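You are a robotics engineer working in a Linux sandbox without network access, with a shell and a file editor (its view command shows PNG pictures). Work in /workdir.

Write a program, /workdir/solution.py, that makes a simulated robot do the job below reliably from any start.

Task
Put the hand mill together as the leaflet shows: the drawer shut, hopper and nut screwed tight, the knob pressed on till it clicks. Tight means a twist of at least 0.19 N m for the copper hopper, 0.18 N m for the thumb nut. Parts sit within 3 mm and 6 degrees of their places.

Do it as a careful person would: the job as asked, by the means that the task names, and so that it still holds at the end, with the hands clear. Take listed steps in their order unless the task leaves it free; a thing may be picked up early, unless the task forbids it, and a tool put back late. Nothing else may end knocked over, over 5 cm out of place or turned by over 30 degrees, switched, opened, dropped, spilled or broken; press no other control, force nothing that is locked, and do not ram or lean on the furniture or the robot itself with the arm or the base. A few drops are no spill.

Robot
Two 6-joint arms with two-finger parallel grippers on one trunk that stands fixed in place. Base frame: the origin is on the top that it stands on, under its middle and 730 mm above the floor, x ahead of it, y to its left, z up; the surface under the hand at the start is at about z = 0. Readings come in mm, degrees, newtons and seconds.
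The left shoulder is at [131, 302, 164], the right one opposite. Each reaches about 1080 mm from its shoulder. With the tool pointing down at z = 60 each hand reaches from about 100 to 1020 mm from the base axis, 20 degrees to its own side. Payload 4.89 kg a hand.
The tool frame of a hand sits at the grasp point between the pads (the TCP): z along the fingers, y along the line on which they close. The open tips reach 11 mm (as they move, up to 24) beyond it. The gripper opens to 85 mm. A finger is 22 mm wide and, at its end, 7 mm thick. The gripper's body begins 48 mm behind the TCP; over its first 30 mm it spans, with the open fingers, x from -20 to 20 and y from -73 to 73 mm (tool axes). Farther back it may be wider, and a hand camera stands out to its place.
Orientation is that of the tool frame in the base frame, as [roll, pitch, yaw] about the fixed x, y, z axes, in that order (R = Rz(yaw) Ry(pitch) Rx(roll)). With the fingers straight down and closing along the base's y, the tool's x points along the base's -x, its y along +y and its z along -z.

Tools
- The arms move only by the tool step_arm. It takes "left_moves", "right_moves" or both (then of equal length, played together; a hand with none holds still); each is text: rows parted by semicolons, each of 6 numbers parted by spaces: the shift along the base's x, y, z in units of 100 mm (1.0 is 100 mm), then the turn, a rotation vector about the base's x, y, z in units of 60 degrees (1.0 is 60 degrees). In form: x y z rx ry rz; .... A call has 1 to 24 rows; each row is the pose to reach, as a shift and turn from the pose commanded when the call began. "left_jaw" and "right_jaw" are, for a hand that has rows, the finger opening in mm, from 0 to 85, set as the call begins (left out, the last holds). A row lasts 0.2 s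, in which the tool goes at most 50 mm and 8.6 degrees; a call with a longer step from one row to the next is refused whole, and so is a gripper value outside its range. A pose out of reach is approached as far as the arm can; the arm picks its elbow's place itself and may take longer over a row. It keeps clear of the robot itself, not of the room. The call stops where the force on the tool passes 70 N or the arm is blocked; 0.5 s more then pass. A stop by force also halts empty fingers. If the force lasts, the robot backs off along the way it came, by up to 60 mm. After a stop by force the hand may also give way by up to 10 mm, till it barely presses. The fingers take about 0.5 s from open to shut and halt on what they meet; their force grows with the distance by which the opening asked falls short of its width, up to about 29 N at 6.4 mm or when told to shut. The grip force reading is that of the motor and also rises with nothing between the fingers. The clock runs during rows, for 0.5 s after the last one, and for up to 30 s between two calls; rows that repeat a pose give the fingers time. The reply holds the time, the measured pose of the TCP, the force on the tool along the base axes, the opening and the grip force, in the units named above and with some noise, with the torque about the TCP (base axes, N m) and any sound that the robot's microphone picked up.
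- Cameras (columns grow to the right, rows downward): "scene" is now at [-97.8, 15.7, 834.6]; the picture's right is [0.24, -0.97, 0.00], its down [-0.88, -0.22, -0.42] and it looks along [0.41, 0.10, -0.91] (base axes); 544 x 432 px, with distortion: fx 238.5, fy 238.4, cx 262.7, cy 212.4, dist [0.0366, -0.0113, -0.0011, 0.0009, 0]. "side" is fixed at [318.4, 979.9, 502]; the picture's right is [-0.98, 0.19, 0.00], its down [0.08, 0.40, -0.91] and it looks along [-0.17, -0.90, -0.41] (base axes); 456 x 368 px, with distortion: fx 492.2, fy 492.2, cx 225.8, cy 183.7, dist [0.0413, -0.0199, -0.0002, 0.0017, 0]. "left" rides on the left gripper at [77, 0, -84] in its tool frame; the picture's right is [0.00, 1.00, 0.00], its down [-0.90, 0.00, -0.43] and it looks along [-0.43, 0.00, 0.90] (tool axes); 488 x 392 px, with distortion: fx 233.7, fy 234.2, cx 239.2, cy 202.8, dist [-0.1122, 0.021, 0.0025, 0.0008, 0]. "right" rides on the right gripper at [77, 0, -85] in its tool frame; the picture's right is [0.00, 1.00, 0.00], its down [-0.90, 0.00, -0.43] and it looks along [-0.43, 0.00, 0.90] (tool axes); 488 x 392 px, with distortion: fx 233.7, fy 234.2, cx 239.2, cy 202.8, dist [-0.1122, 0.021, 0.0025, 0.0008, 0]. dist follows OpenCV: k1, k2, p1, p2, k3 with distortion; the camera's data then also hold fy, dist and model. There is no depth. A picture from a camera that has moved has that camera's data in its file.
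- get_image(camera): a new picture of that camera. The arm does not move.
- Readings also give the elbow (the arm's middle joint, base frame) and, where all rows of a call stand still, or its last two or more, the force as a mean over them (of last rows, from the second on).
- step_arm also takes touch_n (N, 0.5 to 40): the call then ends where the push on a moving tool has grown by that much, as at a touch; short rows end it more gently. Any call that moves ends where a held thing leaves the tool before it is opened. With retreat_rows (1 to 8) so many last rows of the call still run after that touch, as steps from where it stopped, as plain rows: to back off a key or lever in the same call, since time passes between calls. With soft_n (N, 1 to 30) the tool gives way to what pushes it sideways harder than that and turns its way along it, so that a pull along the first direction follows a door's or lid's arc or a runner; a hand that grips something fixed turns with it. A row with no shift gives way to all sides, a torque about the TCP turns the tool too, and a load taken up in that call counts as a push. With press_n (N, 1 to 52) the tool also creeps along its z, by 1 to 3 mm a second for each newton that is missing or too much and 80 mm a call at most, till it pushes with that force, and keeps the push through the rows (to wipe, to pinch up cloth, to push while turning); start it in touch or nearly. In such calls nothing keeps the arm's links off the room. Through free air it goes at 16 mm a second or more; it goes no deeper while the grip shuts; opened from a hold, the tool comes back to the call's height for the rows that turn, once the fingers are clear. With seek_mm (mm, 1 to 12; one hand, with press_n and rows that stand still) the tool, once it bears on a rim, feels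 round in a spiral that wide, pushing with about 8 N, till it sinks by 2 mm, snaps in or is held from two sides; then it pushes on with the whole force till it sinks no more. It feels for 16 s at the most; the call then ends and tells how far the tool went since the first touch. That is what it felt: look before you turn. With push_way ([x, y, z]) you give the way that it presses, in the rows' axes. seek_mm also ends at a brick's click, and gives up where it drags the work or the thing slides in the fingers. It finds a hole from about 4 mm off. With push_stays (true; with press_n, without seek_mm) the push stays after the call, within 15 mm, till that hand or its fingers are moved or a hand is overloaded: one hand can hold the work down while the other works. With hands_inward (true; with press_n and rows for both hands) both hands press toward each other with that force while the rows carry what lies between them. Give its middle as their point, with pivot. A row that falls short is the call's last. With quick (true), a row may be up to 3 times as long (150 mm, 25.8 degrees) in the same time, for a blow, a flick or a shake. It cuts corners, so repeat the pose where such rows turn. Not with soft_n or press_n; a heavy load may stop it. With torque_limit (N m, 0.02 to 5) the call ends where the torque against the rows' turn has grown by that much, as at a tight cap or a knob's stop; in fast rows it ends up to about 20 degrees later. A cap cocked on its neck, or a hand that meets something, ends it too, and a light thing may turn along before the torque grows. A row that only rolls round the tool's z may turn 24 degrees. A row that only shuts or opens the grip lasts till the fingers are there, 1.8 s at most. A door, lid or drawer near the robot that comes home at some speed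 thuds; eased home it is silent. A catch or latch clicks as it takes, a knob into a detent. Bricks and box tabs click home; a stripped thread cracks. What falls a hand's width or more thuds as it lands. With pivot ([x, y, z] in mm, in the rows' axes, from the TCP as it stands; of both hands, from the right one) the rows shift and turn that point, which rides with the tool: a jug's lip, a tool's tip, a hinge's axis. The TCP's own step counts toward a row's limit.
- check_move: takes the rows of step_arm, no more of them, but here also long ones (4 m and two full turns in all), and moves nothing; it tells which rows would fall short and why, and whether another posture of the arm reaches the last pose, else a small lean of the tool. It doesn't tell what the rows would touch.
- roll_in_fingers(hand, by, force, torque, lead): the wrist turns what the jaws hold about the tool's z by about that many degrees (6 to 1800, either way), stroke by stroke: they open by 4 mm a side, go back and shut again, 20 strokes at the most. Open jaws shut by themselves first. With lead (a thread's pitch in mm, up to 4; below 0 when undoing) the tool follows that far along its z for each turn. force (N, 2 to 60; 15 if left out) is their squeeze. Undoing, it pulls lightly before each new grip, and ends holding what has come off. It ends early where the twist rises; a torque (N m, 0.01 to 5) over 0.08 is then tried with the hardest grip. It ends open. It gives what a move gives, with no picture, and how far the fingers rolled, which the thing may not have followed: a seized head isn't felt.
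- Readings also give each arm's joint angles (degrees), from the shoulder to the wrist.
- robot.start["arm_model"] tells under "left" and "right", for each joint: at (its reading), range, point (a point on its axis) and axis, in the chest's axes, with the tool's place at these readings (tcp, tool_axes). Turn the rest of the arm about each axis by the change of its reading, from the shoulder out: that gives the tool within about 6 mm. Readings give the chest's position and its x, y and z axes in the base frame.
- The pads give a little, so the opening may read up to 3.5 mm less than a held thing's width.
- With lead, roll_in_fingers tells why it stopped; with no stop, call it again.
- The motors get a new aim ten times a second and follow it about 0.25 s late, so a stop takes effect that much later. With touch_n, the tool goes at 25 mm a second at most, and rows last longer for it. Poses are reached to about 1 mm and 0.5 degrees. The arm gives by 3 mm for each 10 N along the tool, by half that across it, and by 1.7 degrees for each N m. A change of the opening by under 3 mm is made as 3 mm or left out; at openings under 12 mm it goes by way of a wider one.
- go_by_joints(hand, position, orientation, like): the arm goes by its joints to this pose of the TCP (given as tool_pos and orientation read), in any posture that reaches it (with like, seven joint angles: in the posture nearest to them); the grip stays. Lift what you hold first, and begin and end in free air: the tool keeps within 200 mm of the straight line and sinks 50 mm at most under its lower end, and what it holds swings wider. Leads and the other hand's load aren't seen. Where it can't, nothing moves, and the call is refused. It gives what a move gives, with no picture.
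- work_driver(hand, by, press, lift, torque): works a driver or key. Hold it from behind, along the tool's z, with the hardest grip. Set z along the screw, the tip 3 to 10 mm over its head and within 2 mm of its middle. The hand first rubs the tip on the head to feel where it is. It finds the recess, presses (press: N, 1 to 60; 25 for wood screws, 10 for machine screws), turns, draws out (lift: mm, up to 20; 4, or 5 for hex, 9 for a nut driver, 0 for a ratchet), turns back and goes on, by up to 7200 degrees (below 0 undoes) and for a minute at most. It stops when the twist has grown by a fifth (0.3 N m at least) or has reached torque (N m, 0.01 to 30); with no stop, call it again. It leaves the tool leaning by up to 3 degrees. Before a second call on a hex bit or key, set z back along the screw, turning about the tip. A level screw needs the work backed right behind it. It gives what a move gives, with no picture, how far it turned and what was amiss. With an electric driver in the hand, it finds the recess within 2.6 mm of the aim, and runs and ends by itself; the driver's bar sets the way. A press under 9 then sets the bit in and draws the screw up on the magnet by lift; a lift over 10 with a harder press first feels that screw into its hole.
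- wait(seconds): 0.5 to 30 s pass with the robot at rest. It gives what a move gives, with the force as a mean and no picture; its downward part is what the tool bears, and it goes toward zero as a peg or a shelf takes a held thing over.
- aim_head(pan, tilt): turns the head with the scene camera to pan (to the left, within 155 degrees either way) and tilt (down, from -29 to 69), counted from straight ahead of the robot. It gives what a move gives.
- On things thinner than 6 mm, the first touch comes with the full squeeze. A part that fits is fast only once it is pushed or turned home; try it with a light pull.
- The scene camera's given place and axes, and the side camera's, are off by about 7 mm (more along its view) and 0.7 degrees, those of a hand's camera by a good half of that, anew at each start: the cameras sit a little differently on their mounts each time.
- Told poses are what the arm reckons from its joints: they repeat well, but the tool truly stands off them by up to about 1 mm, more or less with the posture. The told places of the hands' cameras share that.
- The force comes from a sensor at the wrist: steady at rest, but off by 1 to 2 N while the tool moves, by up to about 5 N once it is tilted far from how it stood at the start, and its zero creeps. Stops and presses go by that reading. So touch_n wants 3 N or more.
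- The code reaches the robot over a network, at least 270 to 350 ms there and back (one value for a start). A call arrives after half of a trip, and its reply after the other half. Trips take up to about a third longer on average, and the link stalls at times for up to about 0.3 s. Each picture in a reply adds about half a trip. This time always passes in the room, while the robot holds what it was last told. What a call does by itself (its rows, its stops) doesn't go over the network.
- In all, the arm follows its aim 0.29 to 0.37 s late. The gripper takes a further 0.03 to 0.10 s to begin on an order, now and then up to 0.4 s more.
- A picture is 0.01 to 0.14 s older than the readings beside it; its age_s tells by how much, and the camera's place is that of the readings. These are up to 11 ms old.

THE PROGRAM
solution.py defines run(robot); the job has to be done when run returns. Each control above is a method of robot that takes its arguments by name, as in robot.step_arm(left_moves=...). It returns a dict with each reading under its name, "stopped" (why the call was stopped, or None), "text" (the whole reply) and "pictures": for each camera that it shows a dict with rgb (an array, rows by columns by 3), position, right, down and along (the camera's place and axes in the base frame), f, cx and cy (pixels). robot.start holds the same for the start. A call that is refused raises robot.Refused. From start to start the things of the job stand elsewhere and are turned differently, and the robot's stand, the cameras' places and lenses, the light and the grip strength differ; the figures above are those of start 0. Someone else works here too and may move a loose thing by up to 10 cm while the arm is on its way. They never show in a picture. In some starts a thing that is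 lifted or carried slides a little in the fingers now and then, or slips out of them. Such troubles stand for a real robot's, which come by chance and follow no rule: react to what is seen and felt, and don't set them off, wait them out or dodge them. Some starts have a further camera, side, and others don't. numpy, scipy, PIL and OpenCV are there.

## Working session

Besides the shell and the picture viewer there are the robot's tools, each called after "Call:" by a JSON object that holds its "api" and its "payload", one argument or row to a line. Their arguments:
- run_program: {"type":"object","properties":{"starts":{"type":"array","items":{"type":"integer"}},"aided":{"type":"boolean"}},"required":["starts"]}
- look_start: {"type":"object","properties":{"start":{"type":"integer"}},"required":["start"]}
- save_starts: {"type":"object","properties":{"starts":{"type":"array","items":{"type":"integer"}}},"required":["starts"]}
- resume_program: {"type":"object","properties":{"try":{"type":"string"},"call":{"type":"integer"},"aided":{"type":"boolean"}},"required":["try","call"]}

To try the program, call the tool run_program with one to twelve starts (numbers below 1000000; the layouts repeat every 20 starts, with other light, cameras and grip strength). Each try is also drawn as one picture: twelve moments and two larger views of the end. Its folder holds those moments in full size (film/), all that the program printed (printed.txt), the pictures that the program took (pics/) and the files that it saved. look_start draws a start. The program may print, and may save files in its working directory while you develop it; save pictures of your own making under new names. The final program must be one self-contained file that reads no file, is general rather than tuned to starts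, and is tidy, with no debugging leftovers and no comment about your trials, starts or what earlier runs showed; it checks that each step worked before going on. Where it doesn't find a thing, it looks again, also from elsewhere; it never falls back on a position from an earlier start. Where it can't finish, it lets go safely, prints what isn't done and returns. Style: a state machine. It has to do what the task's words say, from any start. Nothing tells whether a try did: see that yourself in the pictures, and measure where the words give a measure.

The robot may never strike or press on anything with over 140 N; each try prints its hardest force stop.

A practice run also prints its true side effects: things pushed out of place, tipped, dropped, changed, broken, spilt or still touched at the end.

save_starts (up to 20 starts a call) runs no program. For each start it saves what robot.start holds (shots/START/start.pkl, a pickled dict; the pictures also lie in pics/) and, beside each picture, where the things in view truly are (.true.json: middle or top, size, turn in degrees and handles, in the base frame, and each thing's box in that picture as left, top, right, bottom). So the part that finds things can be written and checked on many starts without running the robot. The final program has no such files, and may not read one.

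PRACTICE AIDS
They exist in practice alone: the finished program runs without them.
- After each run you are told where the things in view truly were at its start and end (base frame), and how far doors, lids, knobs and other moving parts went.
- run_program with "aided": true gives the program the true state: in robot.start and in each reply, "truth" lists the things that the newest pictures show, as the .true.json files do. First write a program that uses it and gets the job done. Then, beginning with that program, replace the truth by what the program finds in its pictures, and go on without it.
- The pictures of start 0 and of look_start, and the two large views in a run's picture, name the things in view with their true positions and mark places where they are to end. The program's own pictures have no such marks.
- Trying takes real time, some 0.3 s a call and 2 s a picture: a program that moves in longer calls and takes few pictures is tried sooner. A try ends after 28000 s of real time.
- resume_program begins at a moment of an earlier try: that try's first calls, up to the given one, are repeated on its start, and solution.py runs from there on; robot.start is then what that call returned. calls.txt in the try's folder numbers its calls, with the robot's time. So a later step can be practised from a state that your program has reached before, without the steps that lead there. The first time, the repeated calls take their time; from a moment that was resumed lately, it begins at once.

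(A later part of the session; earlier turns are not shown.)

Call:
{"api": "run_program", "payload": {
  "starts": [0,1,2,3,4,5,6,8,10,11,12,13],
  "aided": true
}}

```text
start 0: the program ran to its end; ended at 1224 s after 454 calls; force stops 0; side effects: none; picture: runs/041_start0/film.png
truly, at the start (base frame, mm): hand mill stand middle [297.0, 102.0, 50.0], turned -91.0 degrees; spice drawer middle [250.0, 253.0, 30.0], turned -91.0 degrees; cone spindle middle [197.0, 369.0, 67.0], turned -167.0 degrees; grinding ring middle [258.0, 422.0, 21.0], turned 0.0 degrees; hopper lid middle [309.0, -52.0, 21.0], turned 80.0 degrees; setting collar middle [426.0, -210.0, 13.0], turned -171.0 degrees; mill crank middle [447.0, 159.0, 11.0], turned -90.0 degrees; mill brush middle [234.0, -165.0, 51.0], turned -91.0 degrees; copper hopper middle [400.0, 292.0, 42.0], turned 33.0 degrees; thumb nut middle [278.0, -161.0, 21.0], turned 9.0 degrees; crank knob middle [139.0, -170.0, 14.0], turned -102.0 degrees; hand mill leaflet middle [577.0, -120.0, 133.0], turned -90.0 degrees; lunch jar leaflet middle [577.0, 320.0, 133.0], turned -90.0 degrees; blue board middle [297.0, 102.0, 6.0], turned -91.0 degrees
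truly, at the end (base frame, mm): hand mill stand middle [296.0, 103.0, 50.0], turned -91.0 degrees; spice drawer middle [293.0, 102.0, 42.0], turned -91.0 degrees; cone spindle middle [312.0, 103.0, 129.0], turned -121.0 degrees; grinding ring middle [311.0, 103.0, 92.0], turned -110.0 degrees; hopper lid middle [311.0, 103.0, 143.0], turned 80.0 degrees; setting collar middle [312.0, 103.0, 159.0], turned -55.0 degrees; mill crank middle [447.0, 159.0, 11.0], turned -90.0 degrees; mill brush middle [234.0, -165.0, 51.0], turned -91.0 degrees; copper hopper middle [311.0, 103.0, 110.0], turned -1.0 degrees; thumb nut middle [278.0, -161.0, 21.0], turned 9.0 degrees; crank knob middle [139.0, -170.0, 14.0], turned -102.0 degrees; lunch jar leaflet middle [577.0, 320.0, 133.0], turned -90.0 degrees; hand mill leaflet middle [577.0, -120.0, 133.0], turned -90.0 degrees
Hitch: the fingers did not close on the drawer
Hitch: the left hand met something: stopped in row 2 (left hand): the force on the tool changed by as much as was asked; the commanded pose now lies on the row's line, as far along as the tool got
Hitch: the spindle slipped out of the fingers
Hitch: the collar slipped out of the fingers
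Hitch: no hand can take the crank
Hitch: no hand can take the crank
Hitch: no hand can take the crank
Hitch: no hand can take the crank
Hitch: no hand can take the crank
Hitch: no hand can take the crank
Hitch: no hand can take the crank
Not done: put the crank in
Not done: put the nut in
Not done: screw the nut tight on the held crank
Not done: turn the crank to its place
Not done: put the knob in
Not done: press the knob on till it clicks
Not done: put the brush in
Not done: look the mill over
END #454 t 1224 cpu 148

start 1: the program ran to its end; ended at 1237 s after 500 calls; force stops 0; side effects: none; picture: runs/041_start1/film.png
truly, at the start (base frame, mm): hand mill stand middle [350.0, -50.0, 50.0], turned -90.0 degrees; spice drawer middle [302.0, 100.0, 30.0], turned -90.0 degrees; cone spindle middle [357.0, 346.0, 10.0], turned 172.0 degrees; grinding ring middle [424.0, 240.0, 24.0], turned 11.0 degrees; hopper lid middle [477.0, -227.0, 21.0], turned 20.0 degrees; setting collar middle [341.0, -365.0, 14.0], turned -48.0 degrees; mill crank middle [350.0, -192.0, 23.0], turned -54.0 degrees; mill brush middle [290.0, -318.0, 51.0], turned -90.0 degrees; copper hopper middle [430.0, 100.0, 42.0], turned -90.0 degrees; thumb nut middle [448.0, -348.0, 21.0], turned -36.0 degrees; crank knob middle [199.0, -282.0, 13.0], turned 127.0 degrees; lunch jar leaflet middle [627.0, 170.0, 133.0], turned -90.0 degrees; hand mill leaflet middle [627.0, -270.0, 133.0], turned -90.0 degrees; blue board middle [350.0, -50.0, 6.0], turned -90.0 degrees
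truly, at the end (base frame, mm): hand mill stand middle [350.0, -50.0, 50.0], turned -90.0 degrees; spice drawer middle [347.0, -49.0, 42.0], turned -90.0 degrees; cone spindle middle [364.0, -49.0, 129.0], turned 86.0 degrees; grinding ring middle [364.0, -50.0, 92.0], turned -79.0 degrees; hopper lid middle [364.0, -50.0, 143.0], turned 45.0 degrees; setting collar middle [364.0, -49.0, 158.0], turned -116.0 degrees; mill crank middle [365.0, -87.0, 174.0], turned -89.0 degrees; mill brush middle [334.0, -116.0, 63.0], turned 178.0 degrees; copper hopper middle [365.0, -50.0, 110.0], turned -109.0 degrees; thumb nut middle [364.0, -49.0, 181.0], turned 169.0 degrees; crank knob middle [366.0, -127.0, 188.0], turned -133.0 degrees; hand mill leaflet middle [627.0, -270.0, 133.0], turned -90.0 degrees; lunch jar leaflet middle [627.0, 170.0, 133.0], turned -90.0 degrees
END #500 t 1236 cpu 87

start 2: the program ran to its end; ended at 1333 s after 530 calls; force stops 0; side effects: none; picture: runs/041_start2/film.png
truly, at the start (base frame, mm): hand mill stand middle [350.0, -50.0, 50.0], turned -90.0 degrees; spice drawer middle [297.0, 126.0, 30.0], turned 125.0 degrees; cone spindle middle [396.0, 338.0, 10.0], turned 1.0 degrees; grinding ring middle [443.0, 185.0, 24.0], turned -115.0 degrees; hopper lid middle [488.0, -209.0, 18.0], turned -83.0 degrees; setting collar middle [226.0, -74.0, 17.0], turned -146.0 degrees; mill crank middle [306.0, -215.0, 23.0], turned -96.0 degrees; mill brush middle [290.0, -318.0, 51.0], turned -90.0 degrees; copper hopper middle [426.0, 86.0, 42.0], turned 20.0 degrees; thumb nut middle [390.0, -335.0, 21.0], turned -111.0 degrees; crank knob middle [498.0, -338.0, 13.0], turned -86.0 degrees; hand mill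 leaflet middle [627.0, -270.0, 133.0], turned -90.0 degrees; lunch jar leaflet middle [627.0, 170.0, 133.0], turned -90.0 degrees; blue board middle [350.0, -50.0, 6.0], turned -90.0 degrees
truly, at the end (base frame, mm): hand mill stand middle [350.0, -50.0, 50.0], turned -90.0 degrees; spice drawer middle [347.0, -49.0, 42.0], turned -90.0 degrees; cone spindle middle [365.0, -49.0, 129.0], turned 176.0 degrees; grinding ring middle [365.0, -49.0, 92.0], turned 136.0 degrees; hopper lid middle [365.0, -49.0, 143.0], turned -47.0 degrees; setting collar middle [365.0, -49.0, 158.0], turned -26.0 degrees; mill crank middle [365.0, -87.0, 174.0], turned -89.0 degrees; mill brush middle [334.0, -116.0, 63.0], turned 172.0 degrees; copper hopper middle [365.0, -50.0, 110.0], turned 6.0 degrees; thumb nut middle [365.0, -49.0, 181.0], turned 107.0 degrees; crank knob middle [366.0, -127.0, 189.0], turned -179.0 degrees; hand mill leaflet middle [627.0, -270.0, 133.0], turned -90.0 degrees; lunch jar leaflet middle [627.0, 170.0, 133.0], turned -90.0 degrees
END #530 t 1333 cpu 88

start 3: the program ran to its end; ended at 1399 s after 555 calls; force stops 0; side effects: none; picture: runs/041_start3/film.png
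truly, at the start (base frame, mm): hand mill stand middle [300.0, 100.0, 50.0], turned -90.0 degrees; spice drawer middle [252.0, 250.0, 30.0], turned -90.0 degrees; cone spindle middle [212.0, 405.0, 67.0], turned -31.0 degrees; grinding ring middle [370.0, 394.0, 24.0], turned 69.0 degrees; hopper lid middle [417.0, -46.0, 21.0], turned 152.0 degrees; setting collar middle [163.0, -27.0, 13.0], turned 21.0 degrees; mill crank middle [295.0, -73.0, 23.0], turned -90.0 degrees; mill brush middle [240.0, -168.0, 51.0], turned -90.0 degrees; copper hopper middle [380.0, 250.0, 42.0], turned -90.0 degrees; thumb nut middle [384.0, -129.0, 21.0], turned -158.0 degrees; crank knob middle [280.0, -222.0, 16.0], turned 131.0 degrees; hand mill leaflet middle [575.0, -127.0, 133.0], turned -92.0 degrees; lunch jar leaflet middle [577.0, 320.0, 133.0], turned -90.0 degrees
truly, at the end (base frame, mm): hand mill stand middle [300.0, 100.0, 50.0], turned -90.0 degrees; spice drawer middle [297.0, 99.0, 42.0], turned -90.0 degrees; cone spindle middle [315.0, 101.0, 129.0], turned 175.0 degrees; grinding ring middle [315.0, 100.0, 92.0], turned 16.0 degrees; hopper lid middle [315.0, 101.0, 143.0], turned 168.0 degrees; setting collar middle [314.0, 101.0, 158.0], turned -138.0 degrees; mill crank middle [315.0, 63.0, 174.0], turned -90.0 degrees; mill brush middle [285.0, 34.0, 63.0], turned 133.0 degrees; copper hopper middle [315.0, 100.0, 110.0], turned -106.0 degrees; thumb nut middle [315.0, 101.0, 181.0], turned 62.0 degrees; crank knob middle [315.0, 23.0, 189.0], turned -119.0 degrees; lunch jar leaflet middle [577.0, 320.0, 133.0], turned -90.0 degrees; hand mill leaflet middle [575.0, -127.0, 133.0], turned -92.0 degrees
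Hitch: the collar slipped out of the fingers
Hitch: the fingers did not close on the nut
Hitch: the nut slipped out of the fingers
Hitch: the knob slipped out of the fingers
END #555 t 1399 cpu 96

start 4: the program ran to its end; ended at 1440 s after 572 calls; force stops 0; side effects: none; picture: runs/041_start4/film.png
truly, at the start (base frame, mm): hand mill stand middle [343.0, 7.0, 50.0], turned -90.0 degrees; spice drawer middle [296.0, 157.0, 30.0], turned -90.0 degrees; cone spindle middle [258.0, 284.0, 67.0], turned -47.0 degrees; grinding ring middle [392.0, 304.0, 24.0], turned 117.0 degrees; hopper lid middle [441.0, -131.0, 21.0], turned -108.0 degrees; setting collar middle [428.0, -287.0, 17.0], turned 75.0 degrees; mill crank middle [467.0, 92.0, 23.0], turned 82.0 degrees; mill brush middle [281.0, -261.0, 51.0], turned -90.0 degrees; copper hopper middle [488.0, 195.0, 39.0], turned -177.0 degrees; thumb nut middle [220.0, -47.0, 21.0], turned 117.0 degrees; crank knob middle [190.0, -224.0, 13.0], turned -89.0 degrees; hand mill leaflet middle [604.0, -225.0, 133.0], turned -92.0 degrees; lunch jar leaflet middle [627.0, 220.0, 133.0], turned -90.0 degrees; blue board middle [343.0, 7.0, 6.0], turned -90.0 degrees
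truly, at the end (base frame, mm): hand mill stand middle [342.0, 7.0, 50.0], turned -90.0 degrees; spice drawer middle [339.0, 6.0, 42.0], turned -90.0 degrees; cone spindle middle [357.0, 8.0, 129.0], turned 174.0 degrees; grinding ring middle [357.0, 7.0, 92.0], turned 85.0 degrees; hopper lid middle [357.0, 7.0, 143.0], turned -77.0 degrees; setting collar middle [357.0, 8.0, 158.0], turned 21.0 degrees; mill crank middle [357.0, -30.0, 174.0], turned -91.0 degrees; mill brush middle [327.0, -59.0, 63.0], turned 152.0 degrees; copper hopper middle [357.0, 7.0, 110.0], turned -27.0 degrees; thumb nut middle [357.0, 8.0, 181.0], turned -88.0 degrees; crank knob middle [356.0, -70.0, 189.0], turned 79.0 degrees; hand mill leaflet middle [604.0, -225.0, 133.0], turned -92.0 degrees; lunch jar leaflet middle [627.0, 220.0, 133.0], turned -90.0 degrees
Hitch: the fingers did not close on the nut
Hitch: the knob slipped out of the fingers
END #572 t 1440 cpu 94

start 5: the program ran to its end; ended at 1314 s after 518 calls; force stops 0; side effects: none; picture: runs/041_start5/film.png
truly, at the start (base frame, mm): hand mill stand middle [250.0, -50.0, 50.0], turned -90.0 degrees; spice drawer middle [202.0, 100.0, 30.0], turned -90.0 degrees; cone spindle middle [225.0, 346.0, 10.0], turned 178.0 degrees; grinding ring middle [229.0, 187.0, 24.0], turned -79.0 degrees; hopper lid middle [322.0, -264.0, 21.0], turned -26.0 degrees; setting collar middle [121.0, -137.0, 17.0], turned -115.0 degrees; mill crank middle [221.0, -231.0, 23.0], turned 104.0 degrees; mill brush middle [190.0, -318.0, 51.0], turned -90.0 degrees; copper hopper middle [342.0, 101.0, 42.0], turned -113.0 degrees; thumb nut middle [80.0, 152.0, 9.0], turned -103.0 degrees; crank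 knob middle [251.0, -324.0, 28.0], turned -19.0 degrees; hand mill leaflet middle [506.0, -335.0, 133.0], turned -87.0 degrees; lunch jar leaflet middle [527.0, 170.0, 133.0], turned -90.0 degrees; blue board middle [250.0, -50.0, 6.0], turned -90.0 degrees
truly, at the end (base frame, mm): hand mill stand middle [253.0, -49.0, 50.0], turned -90.0 degrees; spice drawer middle [250.0, -49.0, 42.0], turned -90.0 degrees; cone spindle middle [268.0, -48.0, 129.0], turned 177.0 degrees; grinding ring middle [268.0, -48.0, 92.0], turned 169.0 degrees; hopper lid middle [268.0, -48.0, 143.0], turned 31.0 degrees; setting collar middle [268.0, -48.0, 158.0], turned 120.0 degrees; mill crank middle [270.0, -86.0, 174.0], turned -88.0 degrees; mill brush middle [238.0, -114.0, 63.0], turned 164.0 degrees; copper hopper middle [268.0, -49.0, 110.0], turned -112.0 degrees; thumb nut middle [268.0, -48.0, 181.0], turned -135.0 degrees; crank knob middle [271.0, -126.0, 189.0], turned 63.0 degrees; hand mill leaflet middle [506.0, -335.0, 133.0], turned -87.0 degrees; lunch jar leaflet middle [527.0, 170.0, 133.0], turned -90.0 degrees
END #518 t 1314 cpu 92

start 6: the program ran to its end; ended at 1227 s after 499 calls; force stops 0; side effects: none; picture: runs/041_start6/film.png
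truly, at the start (base frame, mm): hand mill stand middle [350.0, 50.0, 50.0], turned -90.0 degrees; spice drawer middle [302.0, 200.0, 30.0], turned -90.0 degrees; cone spindle middle [435.0, 353.0, 67.0], turned 124.0 degrees; grinding ring middle [297.0, 303.0, 24.0], turned -161.0 degrees; hopper lid middle [458.0, -123.0, 21.0], turned -114.0 degrees; setting collar middle [366.0, -252.0, 17.0], turned -35.0 degrees; mill crank middle [345.0, -123.0, 23.0], turned -90.0 degrees; mill brush middle [290.0, -218.0, 51.0], turned -90.0 degrees; copper hopper middle [423.0, 266.0, 42.0], turned -130.0 degrees; thumb nut middle [518.0, -222.0, 9.0], turned -129.0 degrees; crank knob middle [206.0, -58.0, 16.0], turned 91.0 degrees; hand mill leaflet middle [627.0, -170.0, 133.0], turned -90.0 degrees; lunch jar leaflet middle [627.0, 270.0, 133.0], turned -90.0 degrees; blue board middle [350.0, 50.0, 6.0], turned -90.0 degrees
truly, at the end (base frame, mm): hand mill stand middle [350.0, 51.0, 50.0], turned -90.0 degrees; spice drawer middle [347.0, 52.0, 42.0], turned -90.0 degrees; cone spindle middle [365.0, 52.0, 129.0], turned -4.0 degrees; grinding ring middle [364.0, 51.0, 92.0], turned 177.0 degrees; hopper lid middle [364.0, 51.0, 143.0], turned -89.0 degrees; setting collar middle [364.0, 51.0, 158.0], turned -88.0 degrees; mill crank middle [365.0, 14.0, 174.0], turned -89.0 degrees; mill brush middle [335.0, -15.0, 63.0], turned 151.0 degrees; copper hopper middle [365.0, 51.0, 110.0], turned -151.0 degrees; thumb nut middle [365.0, 52.0, 181.0], turned -179.0 degrees; crank knob middle [366.0, -26.0, 189.0], turned -177.0 degrees; lunch jar leaflet middle [627.0, 270.0, 133.0], turned -90.0 degrees; hand mill leaflet middle [627.0, -170.0, 133.0], turned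 -90.0 degrees
Hitch: the fingers did not close on the crank
END #499 t 1227 cpu 75

start 8: the program ran to its end; ended at 1142 s after 479 calls; force stops 0; side effects: none; picture: runs/041_start8/film.png
truly, at the start (base frame, mm): hand mill stand middle [281.0, 8.0, 50.0], turned -15.0 degrees; spice drawer middle [253.0, 161.0, 30.0], turned -92.0 degrees; cone spindle middle [282.0, 245.0, 67.0], turned -83.0 degrees; grinding ring middle [264.0, 310.0, 24.0], turned 62.0 degrees; hopper lid middle [278.0, -145.0, 21.0], turned 14.0 degrees; setting collar middle [157.0, -151.0, 15.0], turned 122.0 degrees; mill crank middle [418.0, 2.0, 23.0], turned -100.0 degrees; mill brush middle [228.0, -257.0, 51.0], turned -92.0 degrees; copper hopper middle [360.0, 172.0, 42.0], turned -72.0 degrees; thumb nut middle [212.0, -123.0, 21.0], turned -92.0 degrees; crank knob middle [188.0, -248.0, 28.0], turned -81.0 degrees; lunch jar leaflet middle [577.0, 220.0, 133.0], turned -90.0 degrees; hand mill leaflet middle [556.0, -276.0, 133.0], turned -88.0 degrees
truly, at the end (base frame, mm): hand mill stand middle [280.0, 9.0, 50.0], turned -15.0 degrees; spice drawer middle [280.0, 6.0, 42.0], turned -15.0 degrees; cone spindle middle [284.0, 24.0, 129.0], turned 160.0 degrees; grinding ring middle [284.0, 24.0, 92.0], turned 37.0 degrees; hopper lid middle [284.0, 23.0, 143.0], turned 15.0 degrees; setting collar middle [283.0, 24.0, 158.0], turned -80.0 degrees; mill crank middle [320.0, 14.0, 174.0], turned -15.0 degrees; mill brush middle [341.0, -23.0, 63.0], turned -129.0 degrees; copper hopper middle [284.0, 23.0, 110.0], turned -86.0 degrees; thumb nut middle [284.0, 24.0, 181.0], turned 168.0 degrees; crank knob middle [359.0, 4.0,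 188.0], turned 93.0 degrees; hand mill leaflet middle [556.0, -276.0, 133.0], turned -88.0 degrees; lunch jar leaflet middle [577.0, 220.0, 133.0], turned -90.0 degrees
END #479 t 1142 cpu 69

start 10: the program ran to its end; ended at 796 s after 314 calls; force stops 0; side effects: none; picture: runs/041_start10/film.png
truly, at the start (base frame, mm): hand mill stand middle [406.0, -58.0, 50.0], turned -172.0 degrees; spice drawer middle [302.0, 100.0, 30.0], turned -90.0 degrees; cone spindle middle [237.0, 187.0, 67.0], turned 104.0 degrees; grinding ring middle [342.0, 229.0, 24.0], turned 76.0 degrees; hopper lid middle [474.0, -226.0, 21.0], turned 5.0 degrees; setting collar middle [215.0, -213.0, 14.0], turned -155.0 degrees; mill crank middle [345.0, -223.0, 23.0], turned -90.0 degrees; mill brush middle [290.0, -318.0, 51.0], turned -90.0 degrees; copper hopper middle [463.0, 100.0, 42.0], turned -68.0 degrees; thumb nut middle [234.0, -327.0, 21.0], turned -76.0 degrees; crank knob middle [186.0, -154.0, 13.0], turned 91.0 degrees; hand mill leaflet middle [627.0, -270.0, 133.0], turned -90.0 degrees; lunch jar leaflet middle [627.0, 170.0, 133.0], turned -90.0 degrees; blue board middle [350.0, -50.0, 6.0], turned -90.0 degrees
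truly, at the end (base frame, mm): hand mill stand middle [406.0, -58.0, 50.0], turned -173.0 degrees; spice drawer middle [405.0, -55.0, 42.0], turned -173.0 degrees; cone spindle middle [408.0, -73.0, 129.0], turned 86.0 degrees; grinding ring middle [408.0, -73.0, 92.0], turned 54.0 degrees; hopper lid middle [408.0, -74.0, 143.0], turned 13.0 degrees; setting collar middle [215.0, -213.0, 14.0], turned -157.0 degrees; mill crank middle [345.0, -223.0, 23.0], turned -90.0 degrees; mill brush middle [290.0, -318.0, 51.0], turned -90.0 degrees; copper hopper middle [408.0, -73.0, 110.0], turned -75.0 degrees; thumb nut middle [234.0, -327.0, 21.0], turned -76.0 degrees; crank knob middle [186.0, -154.0, 13.0], turned 91.0 degrees; hand mill leaflet middle [627.0, -270.0, 133.0], turned -90.0 degrees; lunch jar leaflet middle [627.0, 170.0, 133.0], turned -90.0 degrees
Not done: put the collar in
Not done: put the crank in
Not done: put the nut in
Not done: screw the nut tight on the held crank
Not done: turn the crank to its place
Not done: put the knob in
Not done: press the knob on till it clicks
Not done: put the brush in
Not done: look the mill over
END #314 t 796 cpu 66

start 11: the program ran to its end; ended at 1250 s after 486 calls; force stops 0; side effects: none; picture: runs/041_start11/film.png
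truly, at the start (base frame, mm): hand mill stand middle [393.0, 100.0, 50.0], turned -90.0 degrees; spice drawer middle [302.0, 250.0, 30.0], turned -90.0 degrees; cone spindle middle [353.0, 362.0, 67.0], turned 93.0 degrees; grinding ring middle [434.0, 345.0, 24.0], turned -94.0 degrees; hopper lid middle [471.0, -74.0, 21.0], turned 176.0 degrees; setting collar middle [407.0, -189.0, 17.0], turned 81.0 degrees; mill crank middle [336.0, -59.0, 23.0], turned 141.0 degrees; mill brush middle [290.0, -168.0, 51.0], turned -90.0 degrees; copper hopper middle [467.0, 236.0, 42.0], turned 157.0 degrees; thumb nut middle [243.0, -206.0, 21.0], turned 172.0 degrees; crank knob middle [512.0, -147.0, 13.0], turned 131.0 degrees; lunch jar leaflet middle [627.0, 320.0, 133.0], turned -90.0 degrees; hand mill leaflet middle [628.0, -142.0, 133.0], turned -90.0 degrees; blue board middle [350.0, 100.0, 6.0], turned -90.0 degrees
truly, at the end (base frame, mm): hand mill stand middle [393.0, 100.0, 50.0], turned -90.0 degrees; spice drawer middle [390.0, 101.0, 42.0], turned -90.0 degrees; cone spindle middle [408.0, 101.0, 129.0], turned 175.0 degrees; grinding ring middle [408.0, 100.0, 92.0], turned -129.0 degrees; hopper lid middle [408.0, 101.0, 143.0], turned -159.0 degrees; setting collar middle [408.0, 101.0, 158.0], turned -114.0 degrees; mill crank middle [408.0, 63.0, 174.0], turned -90.0 degrees; mill brush middle [378.0, 34.0, 63.0], turned 135.0 degrees; copper hopper middle [408.0, 100.0, 110.0], turned 141.0 degrees; thumb nut middle [408.0, 101.0, 181.0], turned -70.0 degrees; crank knob middle [407.0, 23.0, 189.0], turned 66.0 degrees; lunch jar leaflet middle [627.0, 320.0, 133.0], turned -90.0 degrees; hand mill leaflet middle [628.0, -142.0, 133.0],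 turned -90.0 degrees
END #486 t 1250 cpu 83

start 12: the program ran to its end; ended at 1162 s after 470 calls; force stops 0; side effects: none; picture: runs/041_start12/film.png
truly, at the start (base frame, mm): hand mill stand middle [295.0, -25.0, 50.0], turned -90.0 degrees; spice drawer middle [247.0, 125.0, 30.0], turned -90.0 degrees; cone spindle middle [403.0, 253.0, 67.0], turned -126.0 degrees; grinding ring middle [254.0, 232.0, 24.0], turned -109.0 degrees; hopper lid middle [370.0, -174.0, 21.0], turned -90.0 degrees; setting collar middle [200.0, -150.0, 17.0], turned 116.0 degrees; mill crank middle [290.0, -198.0, 23.0], turned -90.0 degrees; mill brush middle [236.0, -293.0, 51.0], turned -90.0 degrees; copper hopper middle [417.0, 120.0, 42.0], turned 69.0 degrees; thumb nut middle [172.0, -89.0, 21.0], turned -55.0 degrees; crank knob middle [411.0, -263.0, 28.0], turned 35.0 degrees; lunch jar leaflet middle [577.0, 220.0, 133.0], turned -90.0 degrees; hand mill leaflet middle [565.0, -234.0, 133.0], turned -92.0 degrees; blue board middle [295.0, -25.0, 6.0], turned -90.0 degrees
truly, at the end (base frame, mm): hand mill stand middle [295.0, -24.0, 50.0], turned -90.0 degrees; spice drawer middle [292.0, -25.0, 42.0], turned -90.0 degrees; cone spindle middle [310.0, -24.0, 129.0], turned -3.0 degrees; grinding ring middle [309.0, -25.0, 92.0], turned -122.0 degrees; hopper lid middle [310.0, -24.0, 143.0], turned -62.0 degrees; setting collar middle [309.0, -24.0, 158.0], turned -68.0 degrees; mill crank middle [311.0, -62.0, 174.0], turned -88.0 degrees; mill brush middle [280.0, -90.0, 63.0], turned 152.0 degrees; copper hopper middle [310.0, -24.0, 110.0], turned 43.0 degrees; thumb nut middle [310.0, -24.0, 181.0], turned 109.0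 degrees; crank knob middle [312.0, -102.0, 189.0], turned 122.0 degrees; hand mill leaflet middle [565.0, -234.0, 133.0], turned -92.0 degrees; lunch jar leaflet middle [577.0, 220.0, 133.0], turned -90.0 degrees
END #470 t 1162 cpu 66

start 13: the program ran to its end; ended at 849 s after 354 calls; force stops 0; side effects: none; picture: runs/041_start13/film.png
truly, at the start (base frame, mm): hand mill stand middle [300.0, -50.0, 50.0], turned -90.0 degrees; spice drawer middle [252.0, 100.0, 30.0], turned -90.0 degrees; cone spindle middle [418.0, 337.0, 10.0], turned 11.0 degrees; grinding ring middle [323.0, 230.0, 24.0], turned 140.0 degrees; hopper lid middle [376.0, -225.0, 21.0], turned -65.0 degrees; setting collar middle [299.0, -309.0, 17.0], turned 59.0 degrees; mill crank middle [416.0, -106.0, 23.0], turned -96.0 degrees; mill brush middle [240.0, -318.0, 51.0], turned -90.0 degrees; copper hopper middle [400.0, 113.0, 42.0], turned -5.0 degrees; thumb nut middle [156.0, -372.0, 9.0], turned -140.0 degrees; crank knob middle [422.0, -352.0, 28.0], turned -154.0 degrees; lunch jar leaflet middle [577.0, 170.0, 133.0], turned -90.0 degrees; hand mill leaflet middle [581.0, -312.0, 133.0], turned -91.0 degrees
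truly, at the end (base frame, mm): hand mill stand middle [300.0, -50.0, 50.0], turned -90.0 degrees; spice drawer middle [297.0, -50.0, 42.0], turned -90.0 degrees; cone spindle middle [315.0, -50.0, 129.0], turned -24.0 degrees; grinding ring middle [315.0, -50.0, 92.0], turned 171.0 degrees; hopper lid middle [315.0, -50.0, 143.0], turned -32.0 degrees; setting collar middle [315.0, -50.0, 159.0], turned 102.0 degrees; mill crank middle [332.0, -15.0, 172.0], turned 66.0 degrees; mill brush middle [240.0, -318.0, 51.0], turned -90.0 degrees; copper hopper middle [315.0, -50.0, 110.0], turned -19.0 degrees; thumb nut middle [156.0, -372.0, 9.0], turned -140.0 degrees; crank knob middle [422.0, -352.0, 28.0], turned -154.0 degrees; hand mill leaflet middle [581.0, -312.0, 133.0], turned -91.0 degrees
The crank sits 4 mm off its seat and is set in anew.
Hitch: no hand can take the crank
Hitch: no hand can take the nut
Hitch: the left arm finds no way
Hitch: the left arm finds no way
Hitch: the left arm finds no way
Hitch: the left arm finds no way
Hitch: the left arm finds no way
Hitch: the left arm finds no way
Hitch: the left arm finds no way
Hitch: the left arm finds no way
Hitch: the left arm finds no way
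Hitch: the left arm finds no way
Hitch: the left arm finds no way
Hitch: the left arm finds no way
Hitch: the left arm finds no way
Hitch: the left arm finds no way
Not done: put the nut in
Not done: screw the nut tight on the held crank
Not done: turn the crank to its place
Not done: put the knob in
Not done: press the knob on till it clicks
Not done: put the brush in
Not done: look the mill over
END #354 t 849 cpu 111
```

```bash
cd /workdir; cat > dev/lg.sh <<'EOF'
#!/bin/bash
# lg.sh RUN START FROM TO : log lines between two call numbers
f=$(ls /workdir/runs/$(printf %03d $1)_start$2/log.txt)
awk -v a=$3 -v b=$4 '{ if (match($0,/#[0-9]+/)) n=substr($0,RSTART+1,RLENGTH-1)+0; if (n>=a && n<=b) print }' $f | grep -v "jaw': 0.0.*: None" | sed 's/stopped in row \([0-9]*\) ([a-z]* hand): the force on the tool changed by as[a-z ]*/touch r\1/; s/np.float64//g' | cut -c1-${5:-170}
EOF
chmod +x dev/lg.sh; dev/lg.sh 41 0 45 125; echo; grep -n "TAKE crank" runs/041_start0/log.txt | head -3; echo; dev/lg.sh 41 10 205 260
```

```text
    #50 note collar [424.9, -210.8, 13.3] err [-1.1, -0.8, 0.3] tilt 38/37 sc 0.72 0.72 0.72
    #50 note nut [277.3, -162.1, 20.1] err [-0.7, -1.1, -0.9] tilt 0/0 sc 
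    #50 note spindle [197.6, 369.4, 67.0] err [0.6, 0.4, 0.0] tilt 0/0 sc 
Done: find everything
[TAKE drawer] #50 t 140 cpu 38
    plan ('drawer', 'left', 'lean', 0, 'open', 78, '')
    #53 refit drawer True err [0.5, 0.1, -0.6] tilt 0/0 yaw 0.3 sc 0.78
Hitch: the fingers did not close on the drawer
[RECOVER drawer] #59 t 161 cpu 39
[FIND drawer] #60 t 163 cpu 39
    search {'drawer': 0.71}
    #66 note drawer [302.1, 328.6, 29.4] err [0.1, 0.6, -0.6] tilt 0/0 yaw 0.4 sc 0.71 0.54 0.55
[TAKE drawer] #66 t 178 cpu 41
    plan ('drawer', 'left', 'lean', 0, 'open', 78, '')
    #68 refit drawer True err [0.0, 0.6, -0.6] tilt 0/0 yaw 0.4 sc 0.74
    #74 take True gap 56.0
[SET drawer] #74 t 198 cpu 41
    #80 load drawer moved [0.2, 0.5] err [0.2, 0.3, -0.7] tilt 1/0 yaw 0.3 sc 0.50 0.44
    #80 mill left True [312.6, 102.8] -90.2 err [0.6, 0.8, -0.3] tilt 0/0 yaw 0.8 sc 0.59
    bring spin 0.0 lean 0 gap 56.0
    #91 feel short -2.2
    #91 note drawer [256.5, 102.3, 42.0] seated off 38.8
[CHECK drawer] #93 t 233 cpu 42
    #94 mill left True [312.2, 102.6] -90.7 err [0.2, 0.8, -0.3] tilt 0/0 yaw 0.3 sc 0.75
    #94 note drawer [256.2, 102.7, 41.7] seated off 38.8 err [0.2, 0.7, -0.3] tilt 0/0 yaw -0.1 sc 0.47 0.48 0.47
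Done: put the drawer in
[SHUT drawer] #94 t 233 cpu 42
    #96 mill left True [313.6, 102.4] -90.7 err [1.6, 0.6, -0.3] tilt 0/0 yaw 0.3 sc 0.82
    #96 note drawer [257.6, 103.1, 41.7] seated off 38.8 err [1.6, 1.1, -0.3] tilt 0/0 yaw -0.1 sc 0.00 0.37 0.43
      #102 step_arm left {'touch_n': 8} at [224.4, 103.5, 62.2] F [-1.3, -0.1, 1.0]: touch r5| 
    #102 feel short 1.7
    #103 note drawer [296.3, 102.6, 41.3] seated off 0.0
    #105 mill left True [313.0, 102.6] -90.7 err [1.0, 0.8, -0.3] tilt 0/0 yaw 0.3 sc 0.83
    #105 note drawer [294.5, 102.5, 41.4] seated off 1.3 err [0.5, 0.5, -0.6] tilt 0/0 yaw 0.5 sc 0.36 0.27 0.36
Done: shut the drawer
[TAKE spindle] #105 t 251 cpu 43
    plan ('spindle', 'left', 'lean', 20, 'open', 34.2, '')
    #107 refit spindle True err [0.6, 0.4, 0.0] tilt 0/0 sc 0.61
    #113 take True gap 12.8
[SET spindle] #113 t 267 cpu 44
      #115 step_arm left {'touch_n': 6} at [317.3, 101.0, 164.6] F [-1.1, -0.2, 1.3]: touch r2| 
Hitch: the left hand met something: touch r2; the commanded pose now lies on the row's line, as far along as the tool got
[RECOVER spindle] #115 t 272 cpu 44
      #116 step_arm left {} at [348.7, 205.3, 142.3] F [-0.2, -0.8, 0.9]: stopped in row 5 (left hand): the held thing left the tool; the comman | stopped in row 5 (left 
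Hitch: the spindle slipped out of the fingers
[FIND spindle] #116 t 274 cpu 44
    search {'spindle': 0.56}
    #123 note spindle [268.7, 355.6, 21.6] err [0.7, 0.6, -0.4] tilt 97/97 sc 0.56 0.52 0.56
[TAKE spindle] #123 t 289 cpu 46
    plan ('spindle', 'left', 'lean', -37, 'open', 34.2, '')

186:[TAKE crank] #354 t 884 cpu 88
194:[TAKE crank] #368 t 930 cpu 96
202:[TAKE crank] #382 t 977 cpu 105

      #206 step_arm right {'touch_n': 4} at [407.7, -73.7, 161.8] F [-0.1, 0.1, 1.2]: touch r17| 
    #206 feel short -0.3
    #206 note lid [407.5, -73.7, 142.6] seated off 0.3
[CHECK lid] #208 t 508 cpu 43
    #209 mill right True [407.5, -74.0] -172.6 err [-0.5, -1.1, -0.3] tilt 0/0 yaw 0.4 sc 0.77
    #209 note lid [407.4, -73.9, 142.9] seated off 0.1 err [-0.6, 0.1, -0.1] tilt 0/0 sc 0.44 0.44 0.44
Done: put the lid in
[TAKE collar] #209 t 508 cpu 44
    plan ('collar', 'right', 'lean', -22, 'open', 53.8, '')
    #216 note collar [214.9, -212.9, 14.1] err [-0.1, 0.1, 0.1] tilt 42/41 sc 0.57 0.56 0.57
[TAKE collar] #216 t 526 cpu 45
    plan ('collar', 'right', 'lean', -23, 'open', 53.8, '')
    #218 refit collar False sc 0.05
    #218 take False gap 54.0
[FIND collar] #218 t 532 cpu 46
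    search {'collar': 0.37}
    #225 note collar [214.9, -212.9, 14.3] err [-0.1, 0.1, 0.3] tilt 44/41 sc 0.12 0.44 0.44
    #232 note collar [214.9, -212.6, 13.9] err [-0.1, 0.4, -0.1] tilt 42/41 sc 0.61 0.62 0.61
[TAKE collar] #232 t 568 cpu 49
    plan ('collar', 'right', 'lean', -22, 'open', 53.8, '')
    #234 refit collar False sc 0.06
    #234 take False gap 54.0
[FIND collar] #234 t 575 cpu 49
    search {'collar': 0.37}
    #241 note collar [214.8, -212.7, 14.0] err [-0.2, 0.3, -0.0] tilt 44/41 sc 0.11 0.43 0.43
    #248 note collar [214.8, -213.0, 13.9] err [-0.2, 0.0, -0.1] tilt 42/41 sc 0.54 0.55 0.55
[TAKE collar] #248 t 612 cpu 52
    plan ('collar', 'right', 'lean', -23, 'open', 53.8, '')
    #250 refit collar False sc 0.06
    #250 take False gap 54.0
[FIND collar] #250 t 619 cpu 52
    search {'collar': 0.36}
    #257 note collar [214.9, -212.7, 14.7] err [-0.1, 0.3, 0.7] tilt 44/41 sc 0.11 0.42 0.42
```

```bash
cd /workdir; dev/lg.sh 41 13 250 360 | head -70
```

```text
[CHECK collar] #250 t 610 cpu 53
    #251 mill right True [314.5, -50.3] -90.1 err [-0.5, -0.2, -0.2] tilt 0/0 yaw -0.1 sc 0.77
    #251 note collar [314.5, -50.2, 158.9] seated off 0.0 err [0.5, -0.2, -0.1] tilt 0/0 sc 0.57 0.58 0.57
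Done: put the collar in
[TAKE crank] #251 t 610 cpu 53
    plan ('crank', 'right', 'lean', 10, 'open', 36, '')
    #253 refit crank True err [-0.2, 0.2, -0.5] tilt 0/0 yaw -0.5 sc 0.73
    #259 take True gap 22.0
[SET crank] #259 t 630 cpu 56
    #266 load crank moved [0.4, 0.4] err [0.1, 0.5, 0.3] tilt 0/0 yaw 0.0 sc 0.60 0.61
    #266 mill right True [315.2, -49.6] -90.2 err [0.2, 0.4, -0.2] tilt 0/0 yaw -0.2 sc 0.76
    bring spin 150.11460097455733 lean 10 gap 22.0
      #277 step_arm right {'touch_n': 4} at [313.5, -53.2, 199.7] F [1.1, -0.4, 3.0]: touch r13| 
    #277 feel short 8.3
      #281 step_arm right {'touch_n': 4} at [315.0, -53.9, 191.8] F [0.9, -1.4, 2.4]: touch r5| 
    #281 feel short 0.4
    #283 note crank [334.7, -16.9, 175.3] seated off 1.6
[CHECK crank] #285 t 676 cpu 57
    #286 mill right True [315.3, -49.4] -90.1 err [0.3, 0.6, -0.2] tilt 0/0 yaw -0.1 sc 0.71
    #286 note crank [331.4, -14.2, 172.7] seated off 4.1 err [-0.6, 0.8, 0.7] tilt 8/6 yaw -0.7 sc 0.45 0.13 0.13
    #292 mill right True [314.7, -50.3] -90.2 err [-0.3, -0.3, -0.2] tilt 0/0 yaw -0.2 sc 0.72
    #292 note crank [331.2, -14.9, 172.6] seated off 4.1 err [-0.8, 0.1, 0.6] tilt 8/6 yaw -1.0 sc 0.53 0.53 0.54
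The crank sits 4 mm off its seat and is set in anew.
[TAKE crank] #292 t 689 cpu 61
    plan None
    #299 note crank [331.7, -15.2, 171.9] err [-0.3, -0.2, -0.1] tilt 8/6 yaw -0.4 sc 0.07 0.39 0.01
Hitch: no hand can take the crank
[RECOVER crank] #299 t 739 cpu 93
[FIND crank] #299 t 739 cpu 93
    #300 mill right True [314.7, -50.1] -90.0 err [-0.3, -0.1, -0.2] tilt 0/0 yaw -0.0 sc 0.66
    #300 note crank [330.6, -15.4, 169.2] seated off 3.6 err [-1.4, -0.4, -2.8] tilt 2/6 yaw -0.6 sc 0.53 0.58
[CHECK crank] #300 t 739 cpu 94
    #301 mill right True [314.8, -50.1] -90.0 err [-0.2, -0.1, -0.2] tilt 0/0 yaw -0.0 sc 0.70
    #301 note crank [330.7, -15.2, 169.7] seated off 2.1 err [-1.3, -0.2, -2.3] tilt 3/6 yaw -0.7 sc 0.58 0.52 0.61
Done: put the crank in
[TAKE nut] #301 t 739 cpu 95
    plan None
    #312 note nut [156.1, -371.9, 8.2] err [0.1, 0.1, -0.8] tilt 0/0 sc 0.41 0.61 0.63
Hitch: no hand can take the nut
[RECOVER nut] #312 t 781 cpu 98
[FIND nut] #312 t 781 cpu 98
      #313 step_arm left {} at [87.3, -198.6, 425.1] F [-1.8, -0.4, -0.6]: None | left hand out of reach, approached as far as the arm can: row 10 (row 10: the arm would 
      #314 step_arm left {} at [88.0, -197.6, 424.7] F [-1.7, -0.8, -1.0]: None | left hand out of reach, approached as far as the arm can: row 1 (row 1: the arm would me
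      #315 step_arm left {} at [88.0, -197.6, 424.7] F [-1.9, -0.8, -0.4]: None | left hand out of reach, approached as far as the arm can: row 1 (row 1: the arm would me
Hitch: the left arm finds no way
[RECOVER nut] #315 t 790 cpu 100
[FIND nut] #315 t 790 cpu 100
      #316 step_arm left {} at [88.0, -197.5, 424.7] F [-2.0, -0.9, -0.7]: None | left hand out of reach, approached as far as the arm can: row 1 (row 1: the arm would me
      #317 step_arm left {} at [88.0, -197.5, 424.7] F [-2.4, -0.6, -0.6]: None | left hand out of reach, approached as far as the arm can: row 1 (row 1: the arm would me
      #318 step_arm left {} at [88.0, -197.5, 424.7] F [-2.6, -0.5, -0.4]: None | left hand out of reach, approached as far as the arm can: row 1 (row 1: the arm would me
Hitch: the left arm finds no way
[RECOVER nut] #318 t 795 cpu 101
[FIND nut] #318 t 795 cpu 101
      #319 step_arm left {} at [88.0, -197.6, 424.7] F [-2.0, -0.6, -0.7]: None | left hand out of reach, approached as far as the arm can: row 1 (row 1: the arm would me
      #320 step_arm left {} at [88.0, -197.6, 424.7] F [-1.7, -0.9, -0.7]: None | left hand out of reach, approached as far as the arm can: row 1 (row 1: the arm would me
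      #321 step_arm left {} at [88.0, -197.6, 424.7] F [-1.9, -0.6, -0.5]: None | left hand out of reach, approached as far as the arm can: row 1 (row 1: the arm would me
Hitch: the left arm finds no way
[RECOVER nut] #321 t 799 cpu 102
[FIND nut] #321 t 799 cpu 102
      #322 step_arm left {} at [88.0, -197.5, 424.7] F [-1.9, -0.4, -0.4]: None | left hand out of reach, approached as far as the arm can: row 1 (row 1: the arm would me
      #323 step_arm left {} at [88.0, -197.5, 424.7] F [-1.5, -0.5, -0.6]: None | left hand out of reach, approached as far as the arm can: row 1 (row 1: the arm would me
      #324 step_arm left {} at [88.0, -197.6, 424.7] F [-2.1, -0.8, -0.4]: None | left hand out of reach, approached as far as the arm can: row 1 (row 1: the arm would me
Hitch: the left arm finds no way
[RECOVER nut] #324 t 803 cpu 102
[FIND nut] #324 t 803 cpu 102
      #325 step_arm left {} at [88.0, -197.6, 424.7] F [-1.7, -1.2, -0.3]: None | left hand out of reach, approached as far as the arm can: row 1 (row 1: the arm would me
      #326 step_arm left {} at [88.0, -197.5, 424.7] F [-2.1, -0.7, -0.5]: None | left hand out of reach, approached as far as the arm can: row 1 (row 1: the arm would me
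      #327 step_arm left {} at [88.0, -197.5, 424.7] F [-1.8, -0.6, -1.0]: None | left hand out of reach, approached as far as the arm can: row 1 (row 1: the arm would me
Hitch: the left arm finds no way
[RECOVER nut] #327 t 809 cpu 104
```

```bash
cd /workdir; for s in 3 4 6; do echo "== $s"; dev/lg.sh 41 $s 0 9999 150 | grep -B4 -A4 "^Hitch" | grep -v "^\[RECOVER\|search\|^\[FIND"; done; echo == 0; dev/lg.sh 41 0 120 362 150 | grep -v "mill \|^\[CHECK\|Done\|refit.*True\|touch r" | tail -48; grep -m1 "#313" runs/041_start13/log.txt
```

```text
== 3
    #218 refit collar True err [-0.2, 1.4, -0.1] tilt 37/35 sc 0.73
    #224 take True gap 30.8
[SET collar] #224 t 552 cpu 56
      #225 step_arm right {} at [177.8, 20.0, 108.1] F [1.2, 0.3, -0.2]: stopped in row 3 (right hand): the held thing left the tool; the comma | stop
Hitch: the collar slipped out of the fingers
    #233 note collar [110.8, -64.3, 4.9] err [-0.2, -0.3, -0.1] tilt 0/180 sc 0.71 0.70
--
    #304 note nut [384.5, -128.3, 20.1] err [0.5, 0.7, -0.9] tilt 0/0 sc 0.68 0.74 0.75
[TAKE nut] #304 t 710 cpu 65
    plan ('nut', 'right', 'lean', 0, 'open', 48, '')
    #306 refit nut True err [0.5, 0.6, -0.9] tilt 0/0 sc 0.72
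Hitch: the fingers did not close on the nut
    #319 note nut [288.9, -107.5, 20.1] err [-0.1, 0.5, -0.9] tilt 0/0 sc 0.74 0.66
--
[TAKE nut] #326 t 766 cpu 67
    plan ('nut', 'right', 'lean', 0, 'open', 48, '')
    #328 refit nut True err [0.2, 0.5, -0.9] tilt 0/0 sc 0.72
      #334 step_arm right {} at [289.6, -107.8, 89.1] F [-0.4, -0.4, -0.9]: stopped in row 6 (right hand): the held thing left the tool; the comma | s
Hitch: the nut slipped out of the fingers
    #341 note nut [286.2, -105.5, 20.1] err [0.2, 1.5, -0.9] tilt 0/0 sc 0.68 0.64
--
    #432 refit knob True err [0.3, 0.5, -0.4] tilt 0/0 sc 0.77
    #438 take True gap 27.7
[SET knob] #438 t 1140 cpu 80
      #439 step_arm right {} at [323.1, -119.4, 174.7] F [0.2, -0.1, -0.7]: stopped in row 7 (right hand): the held thing left the tool; the comma | h
Hitch: the knob slipped out of the fingers
    #440 mill right True [315.3, 102.0] -90.0 err [0.3, 2.0, -0.2] tilt 0/0 yaw -0.0 sc 0.68
    #440 NOT in mill crank sc 0.01 0.00 0.00
    #447 mill right True [314.9, 101.4] -89.8 err [-0.1, 1.3, -0.2] tilt 0/0 yaw 0.2 sc 0.71
== 4
    #290 note nut [219.9, -45.8, 20.1] err [-0.1, 1.2, -0.9] tilt 0/0 sc 0.63 0.72 0.72
[TAKE nut] #290 t 688 cpu 55
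    plan ('nut', 'right', 'lean', 0, 'open', 48, '')
    #292 refit nut True err [-0.0, 1.1, -0.9] tilt 0/0 sc 0.70
Hitch: the fingers did not close on the nut
    #306 note nut [260.5, -130.8, 20.1] err [-0.5, 1.2, -0.9] tilt 0/0 sc 0.81 0.78
--
    #436 refit knob True err [0.4, 0.2, -0.7] tilt 81/81 sc 0.68
    #442 take True gap 27.6
[SET knob] #442 t 1168 cpu 75
      #443 step_arm right {} at [367.8, -114.7, 252.9] F [0.1, -0.2, -2.3]: stopped in row 19 (right hand): the held thing left the tool; the comm | h
Hitch: the knob slipped out of the fingers
    #444 mill right True [356.7, 7.8] -90.2 err [-0.3, 0.9, -0.2] tilt 0/0 yaw -0.2 sc 0.64
    #444 note crank [356.5, -30.1, 174.0] seated off 0.1 err [-0.5, 1.9, -0.0] tilt 0/0 yaw 0.5 sc 0.48 0.55 0.55
== 6
Done: put the collar in
[TAKE crank] #237 t 537 cpu 39
    plan ('crank', 'right', 'lean', 10, 'open', 44, '')
    #240 refit crank True err [-0.3, 0.1, -0.5] tilt 0/0 yaw -0.0 sc 0.75
Hitch: the fingers did not close on the crank
    #253 note crank [256.8, -88.7, 22.5] err [-0.2, 0.3, -0.5] tilt 0/0 yaw 0.5 sc 0.61 0.61 0.61
== 0
    #241 take True gap 57.1
[SET hopper] #241 t 577 cpu 80
    #247 load hopper moved [0.2, 0.5] err [0.1, -0.2, -0.6] tilt 1/0 sc 0.62 0.49
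    bring spin 60.0 lean 0 gap 57.1
    #256 feel short 0.7
    #256 note hopper [311.2, 102.7, 116.4] seated off 6.7
    #259 note hopper [311.5, 103.2, 116.4] seated off 6.7 err [0.5, 1.2, 0.4] tilt 0/0 sc 0.66 0.67 0.66
[SCREW hopper] #259 t 605 cpu 81
    #261 note hopper [311.3, 103.2, 116.5] seated off 6.8 err [0.3, 1.2, 0.5] tilt 1/0 sc 0.65 0.65 0.66
      #266 roll_in_fingers left {'by': 600, 'lead': 2, 'torque': 0.26} at [311.4, 102.7, 141.7] F [0.4, 0.5, 0.2]: None | fingers rolled: 600.0 / stro
      #267 roll_in_fingers left {'by': 600, 'lead': 2, 'torque': 0.26} at [311.2, 102.8, 138.8] F [-0.1, 0.2, 0.2]: the twist at the wrist rose to the
    #267 note hopper [311.4, 103.4, 109.7] seated off 0.0
    #270 note hopper [311.3, 103.3, 109.8] seated off 0.2 err [0.3, 0.3, -0.2] tilt 0/0 sc 0.65 0.64 0.65
[TAKE lid] #270 t 708 cpu 81
    plan ('lid', 'right', 'lean', 0, 'open', 79.6, '')
    #279 take True gap 57.7
[SET lid] #279 t 729 cpu 83
    #285 load lid moved [0.1, 0.4] err [-0.1, -0.6, -0.2] tilt 0/0 sc 0.58 0.60
    bring spin 135.0 lean 0 gap 57.7
    #294 feel short 0.1
    #294 note lid [311.2, 102.4, 142.9] seated off 0.4
    #297 note lid [310.9, 101.9, 143.0] seated off 0.2 err [-1.1, -1.1, -0.0] tilt 0/0 sc 0.50 0.49 0.50
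[TAKE collar] #297 t 760 cpu 84
    plan ('collar', 'right', 'lean', 28, 'open', 53.8, '')
    #305 take True gap 31.3
[SET collar] #305 t 777 cpu 85
      #306 step_arm right {} at [380.5, 2.7, 192.5] F [0.0, -0.6, 1.2]: stopped in row 13 (right hand): the held thing left the tool; the comm | heard
Hitch: the collar slipped out of the fingers
[RECOVER collar] #306 t 780 cpu 85
[FIND collar] #306 t 780 cpu 85
    search {'collar': 0.77}
    #328 note collar [381.6, -22.9, 16.9] err [0.6, 0.1, -0.1] tilt 0/0 sc 0.77 0.77
[TAKE collar] #328 t 836 cpu 87
    plan ('collar', 'right', 'lean', 0, 'open', 53.8, '')
    #335 take True gap 31.9
[SET collar] #335 t 855 cpu 87
    #340 load collar moved [0.2, 0.1] err [-0.3, -1.0, 1.0] tilt 1/0 sc 0.64 0.66
    bring spin 135.0 lean 0 gap 31.6
    #351 feel short -0.4
    #351 note collar [310.7, 101.9, 158.5] seated off 0.6
    #354 note collar [310.9, 101.8, 158.9] seated off 0.1 err [-1.1, -1.2, -0.1] tilt 0/0 sc 0.50 0.47 0.49
[TAKE crank] #354 t 884 cpu 88
    plan None
    #361 note crank [446.8, 159.5, 10.5] err [-0.2, 0.5, -0.5] tilt 0/0 yaw -0.0 sc 0.19 0.58 0.58
Hitch: no hand can take the crank
[RECOVER crank] #361 t 904 cpu 95
[FIND crank] #361 t 904 cpu 95
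    search {'crank': 0.56}
      #313 step_arm left {} at [87.3, -198.6, 425.1] F [-1.8, -0.4, -0.6]: None | left hand out of reach, approached as far as the arm can: row 10 (row 10: the arm would meet the other arm; short by 36.0 mm and 4.0 degrees)
```

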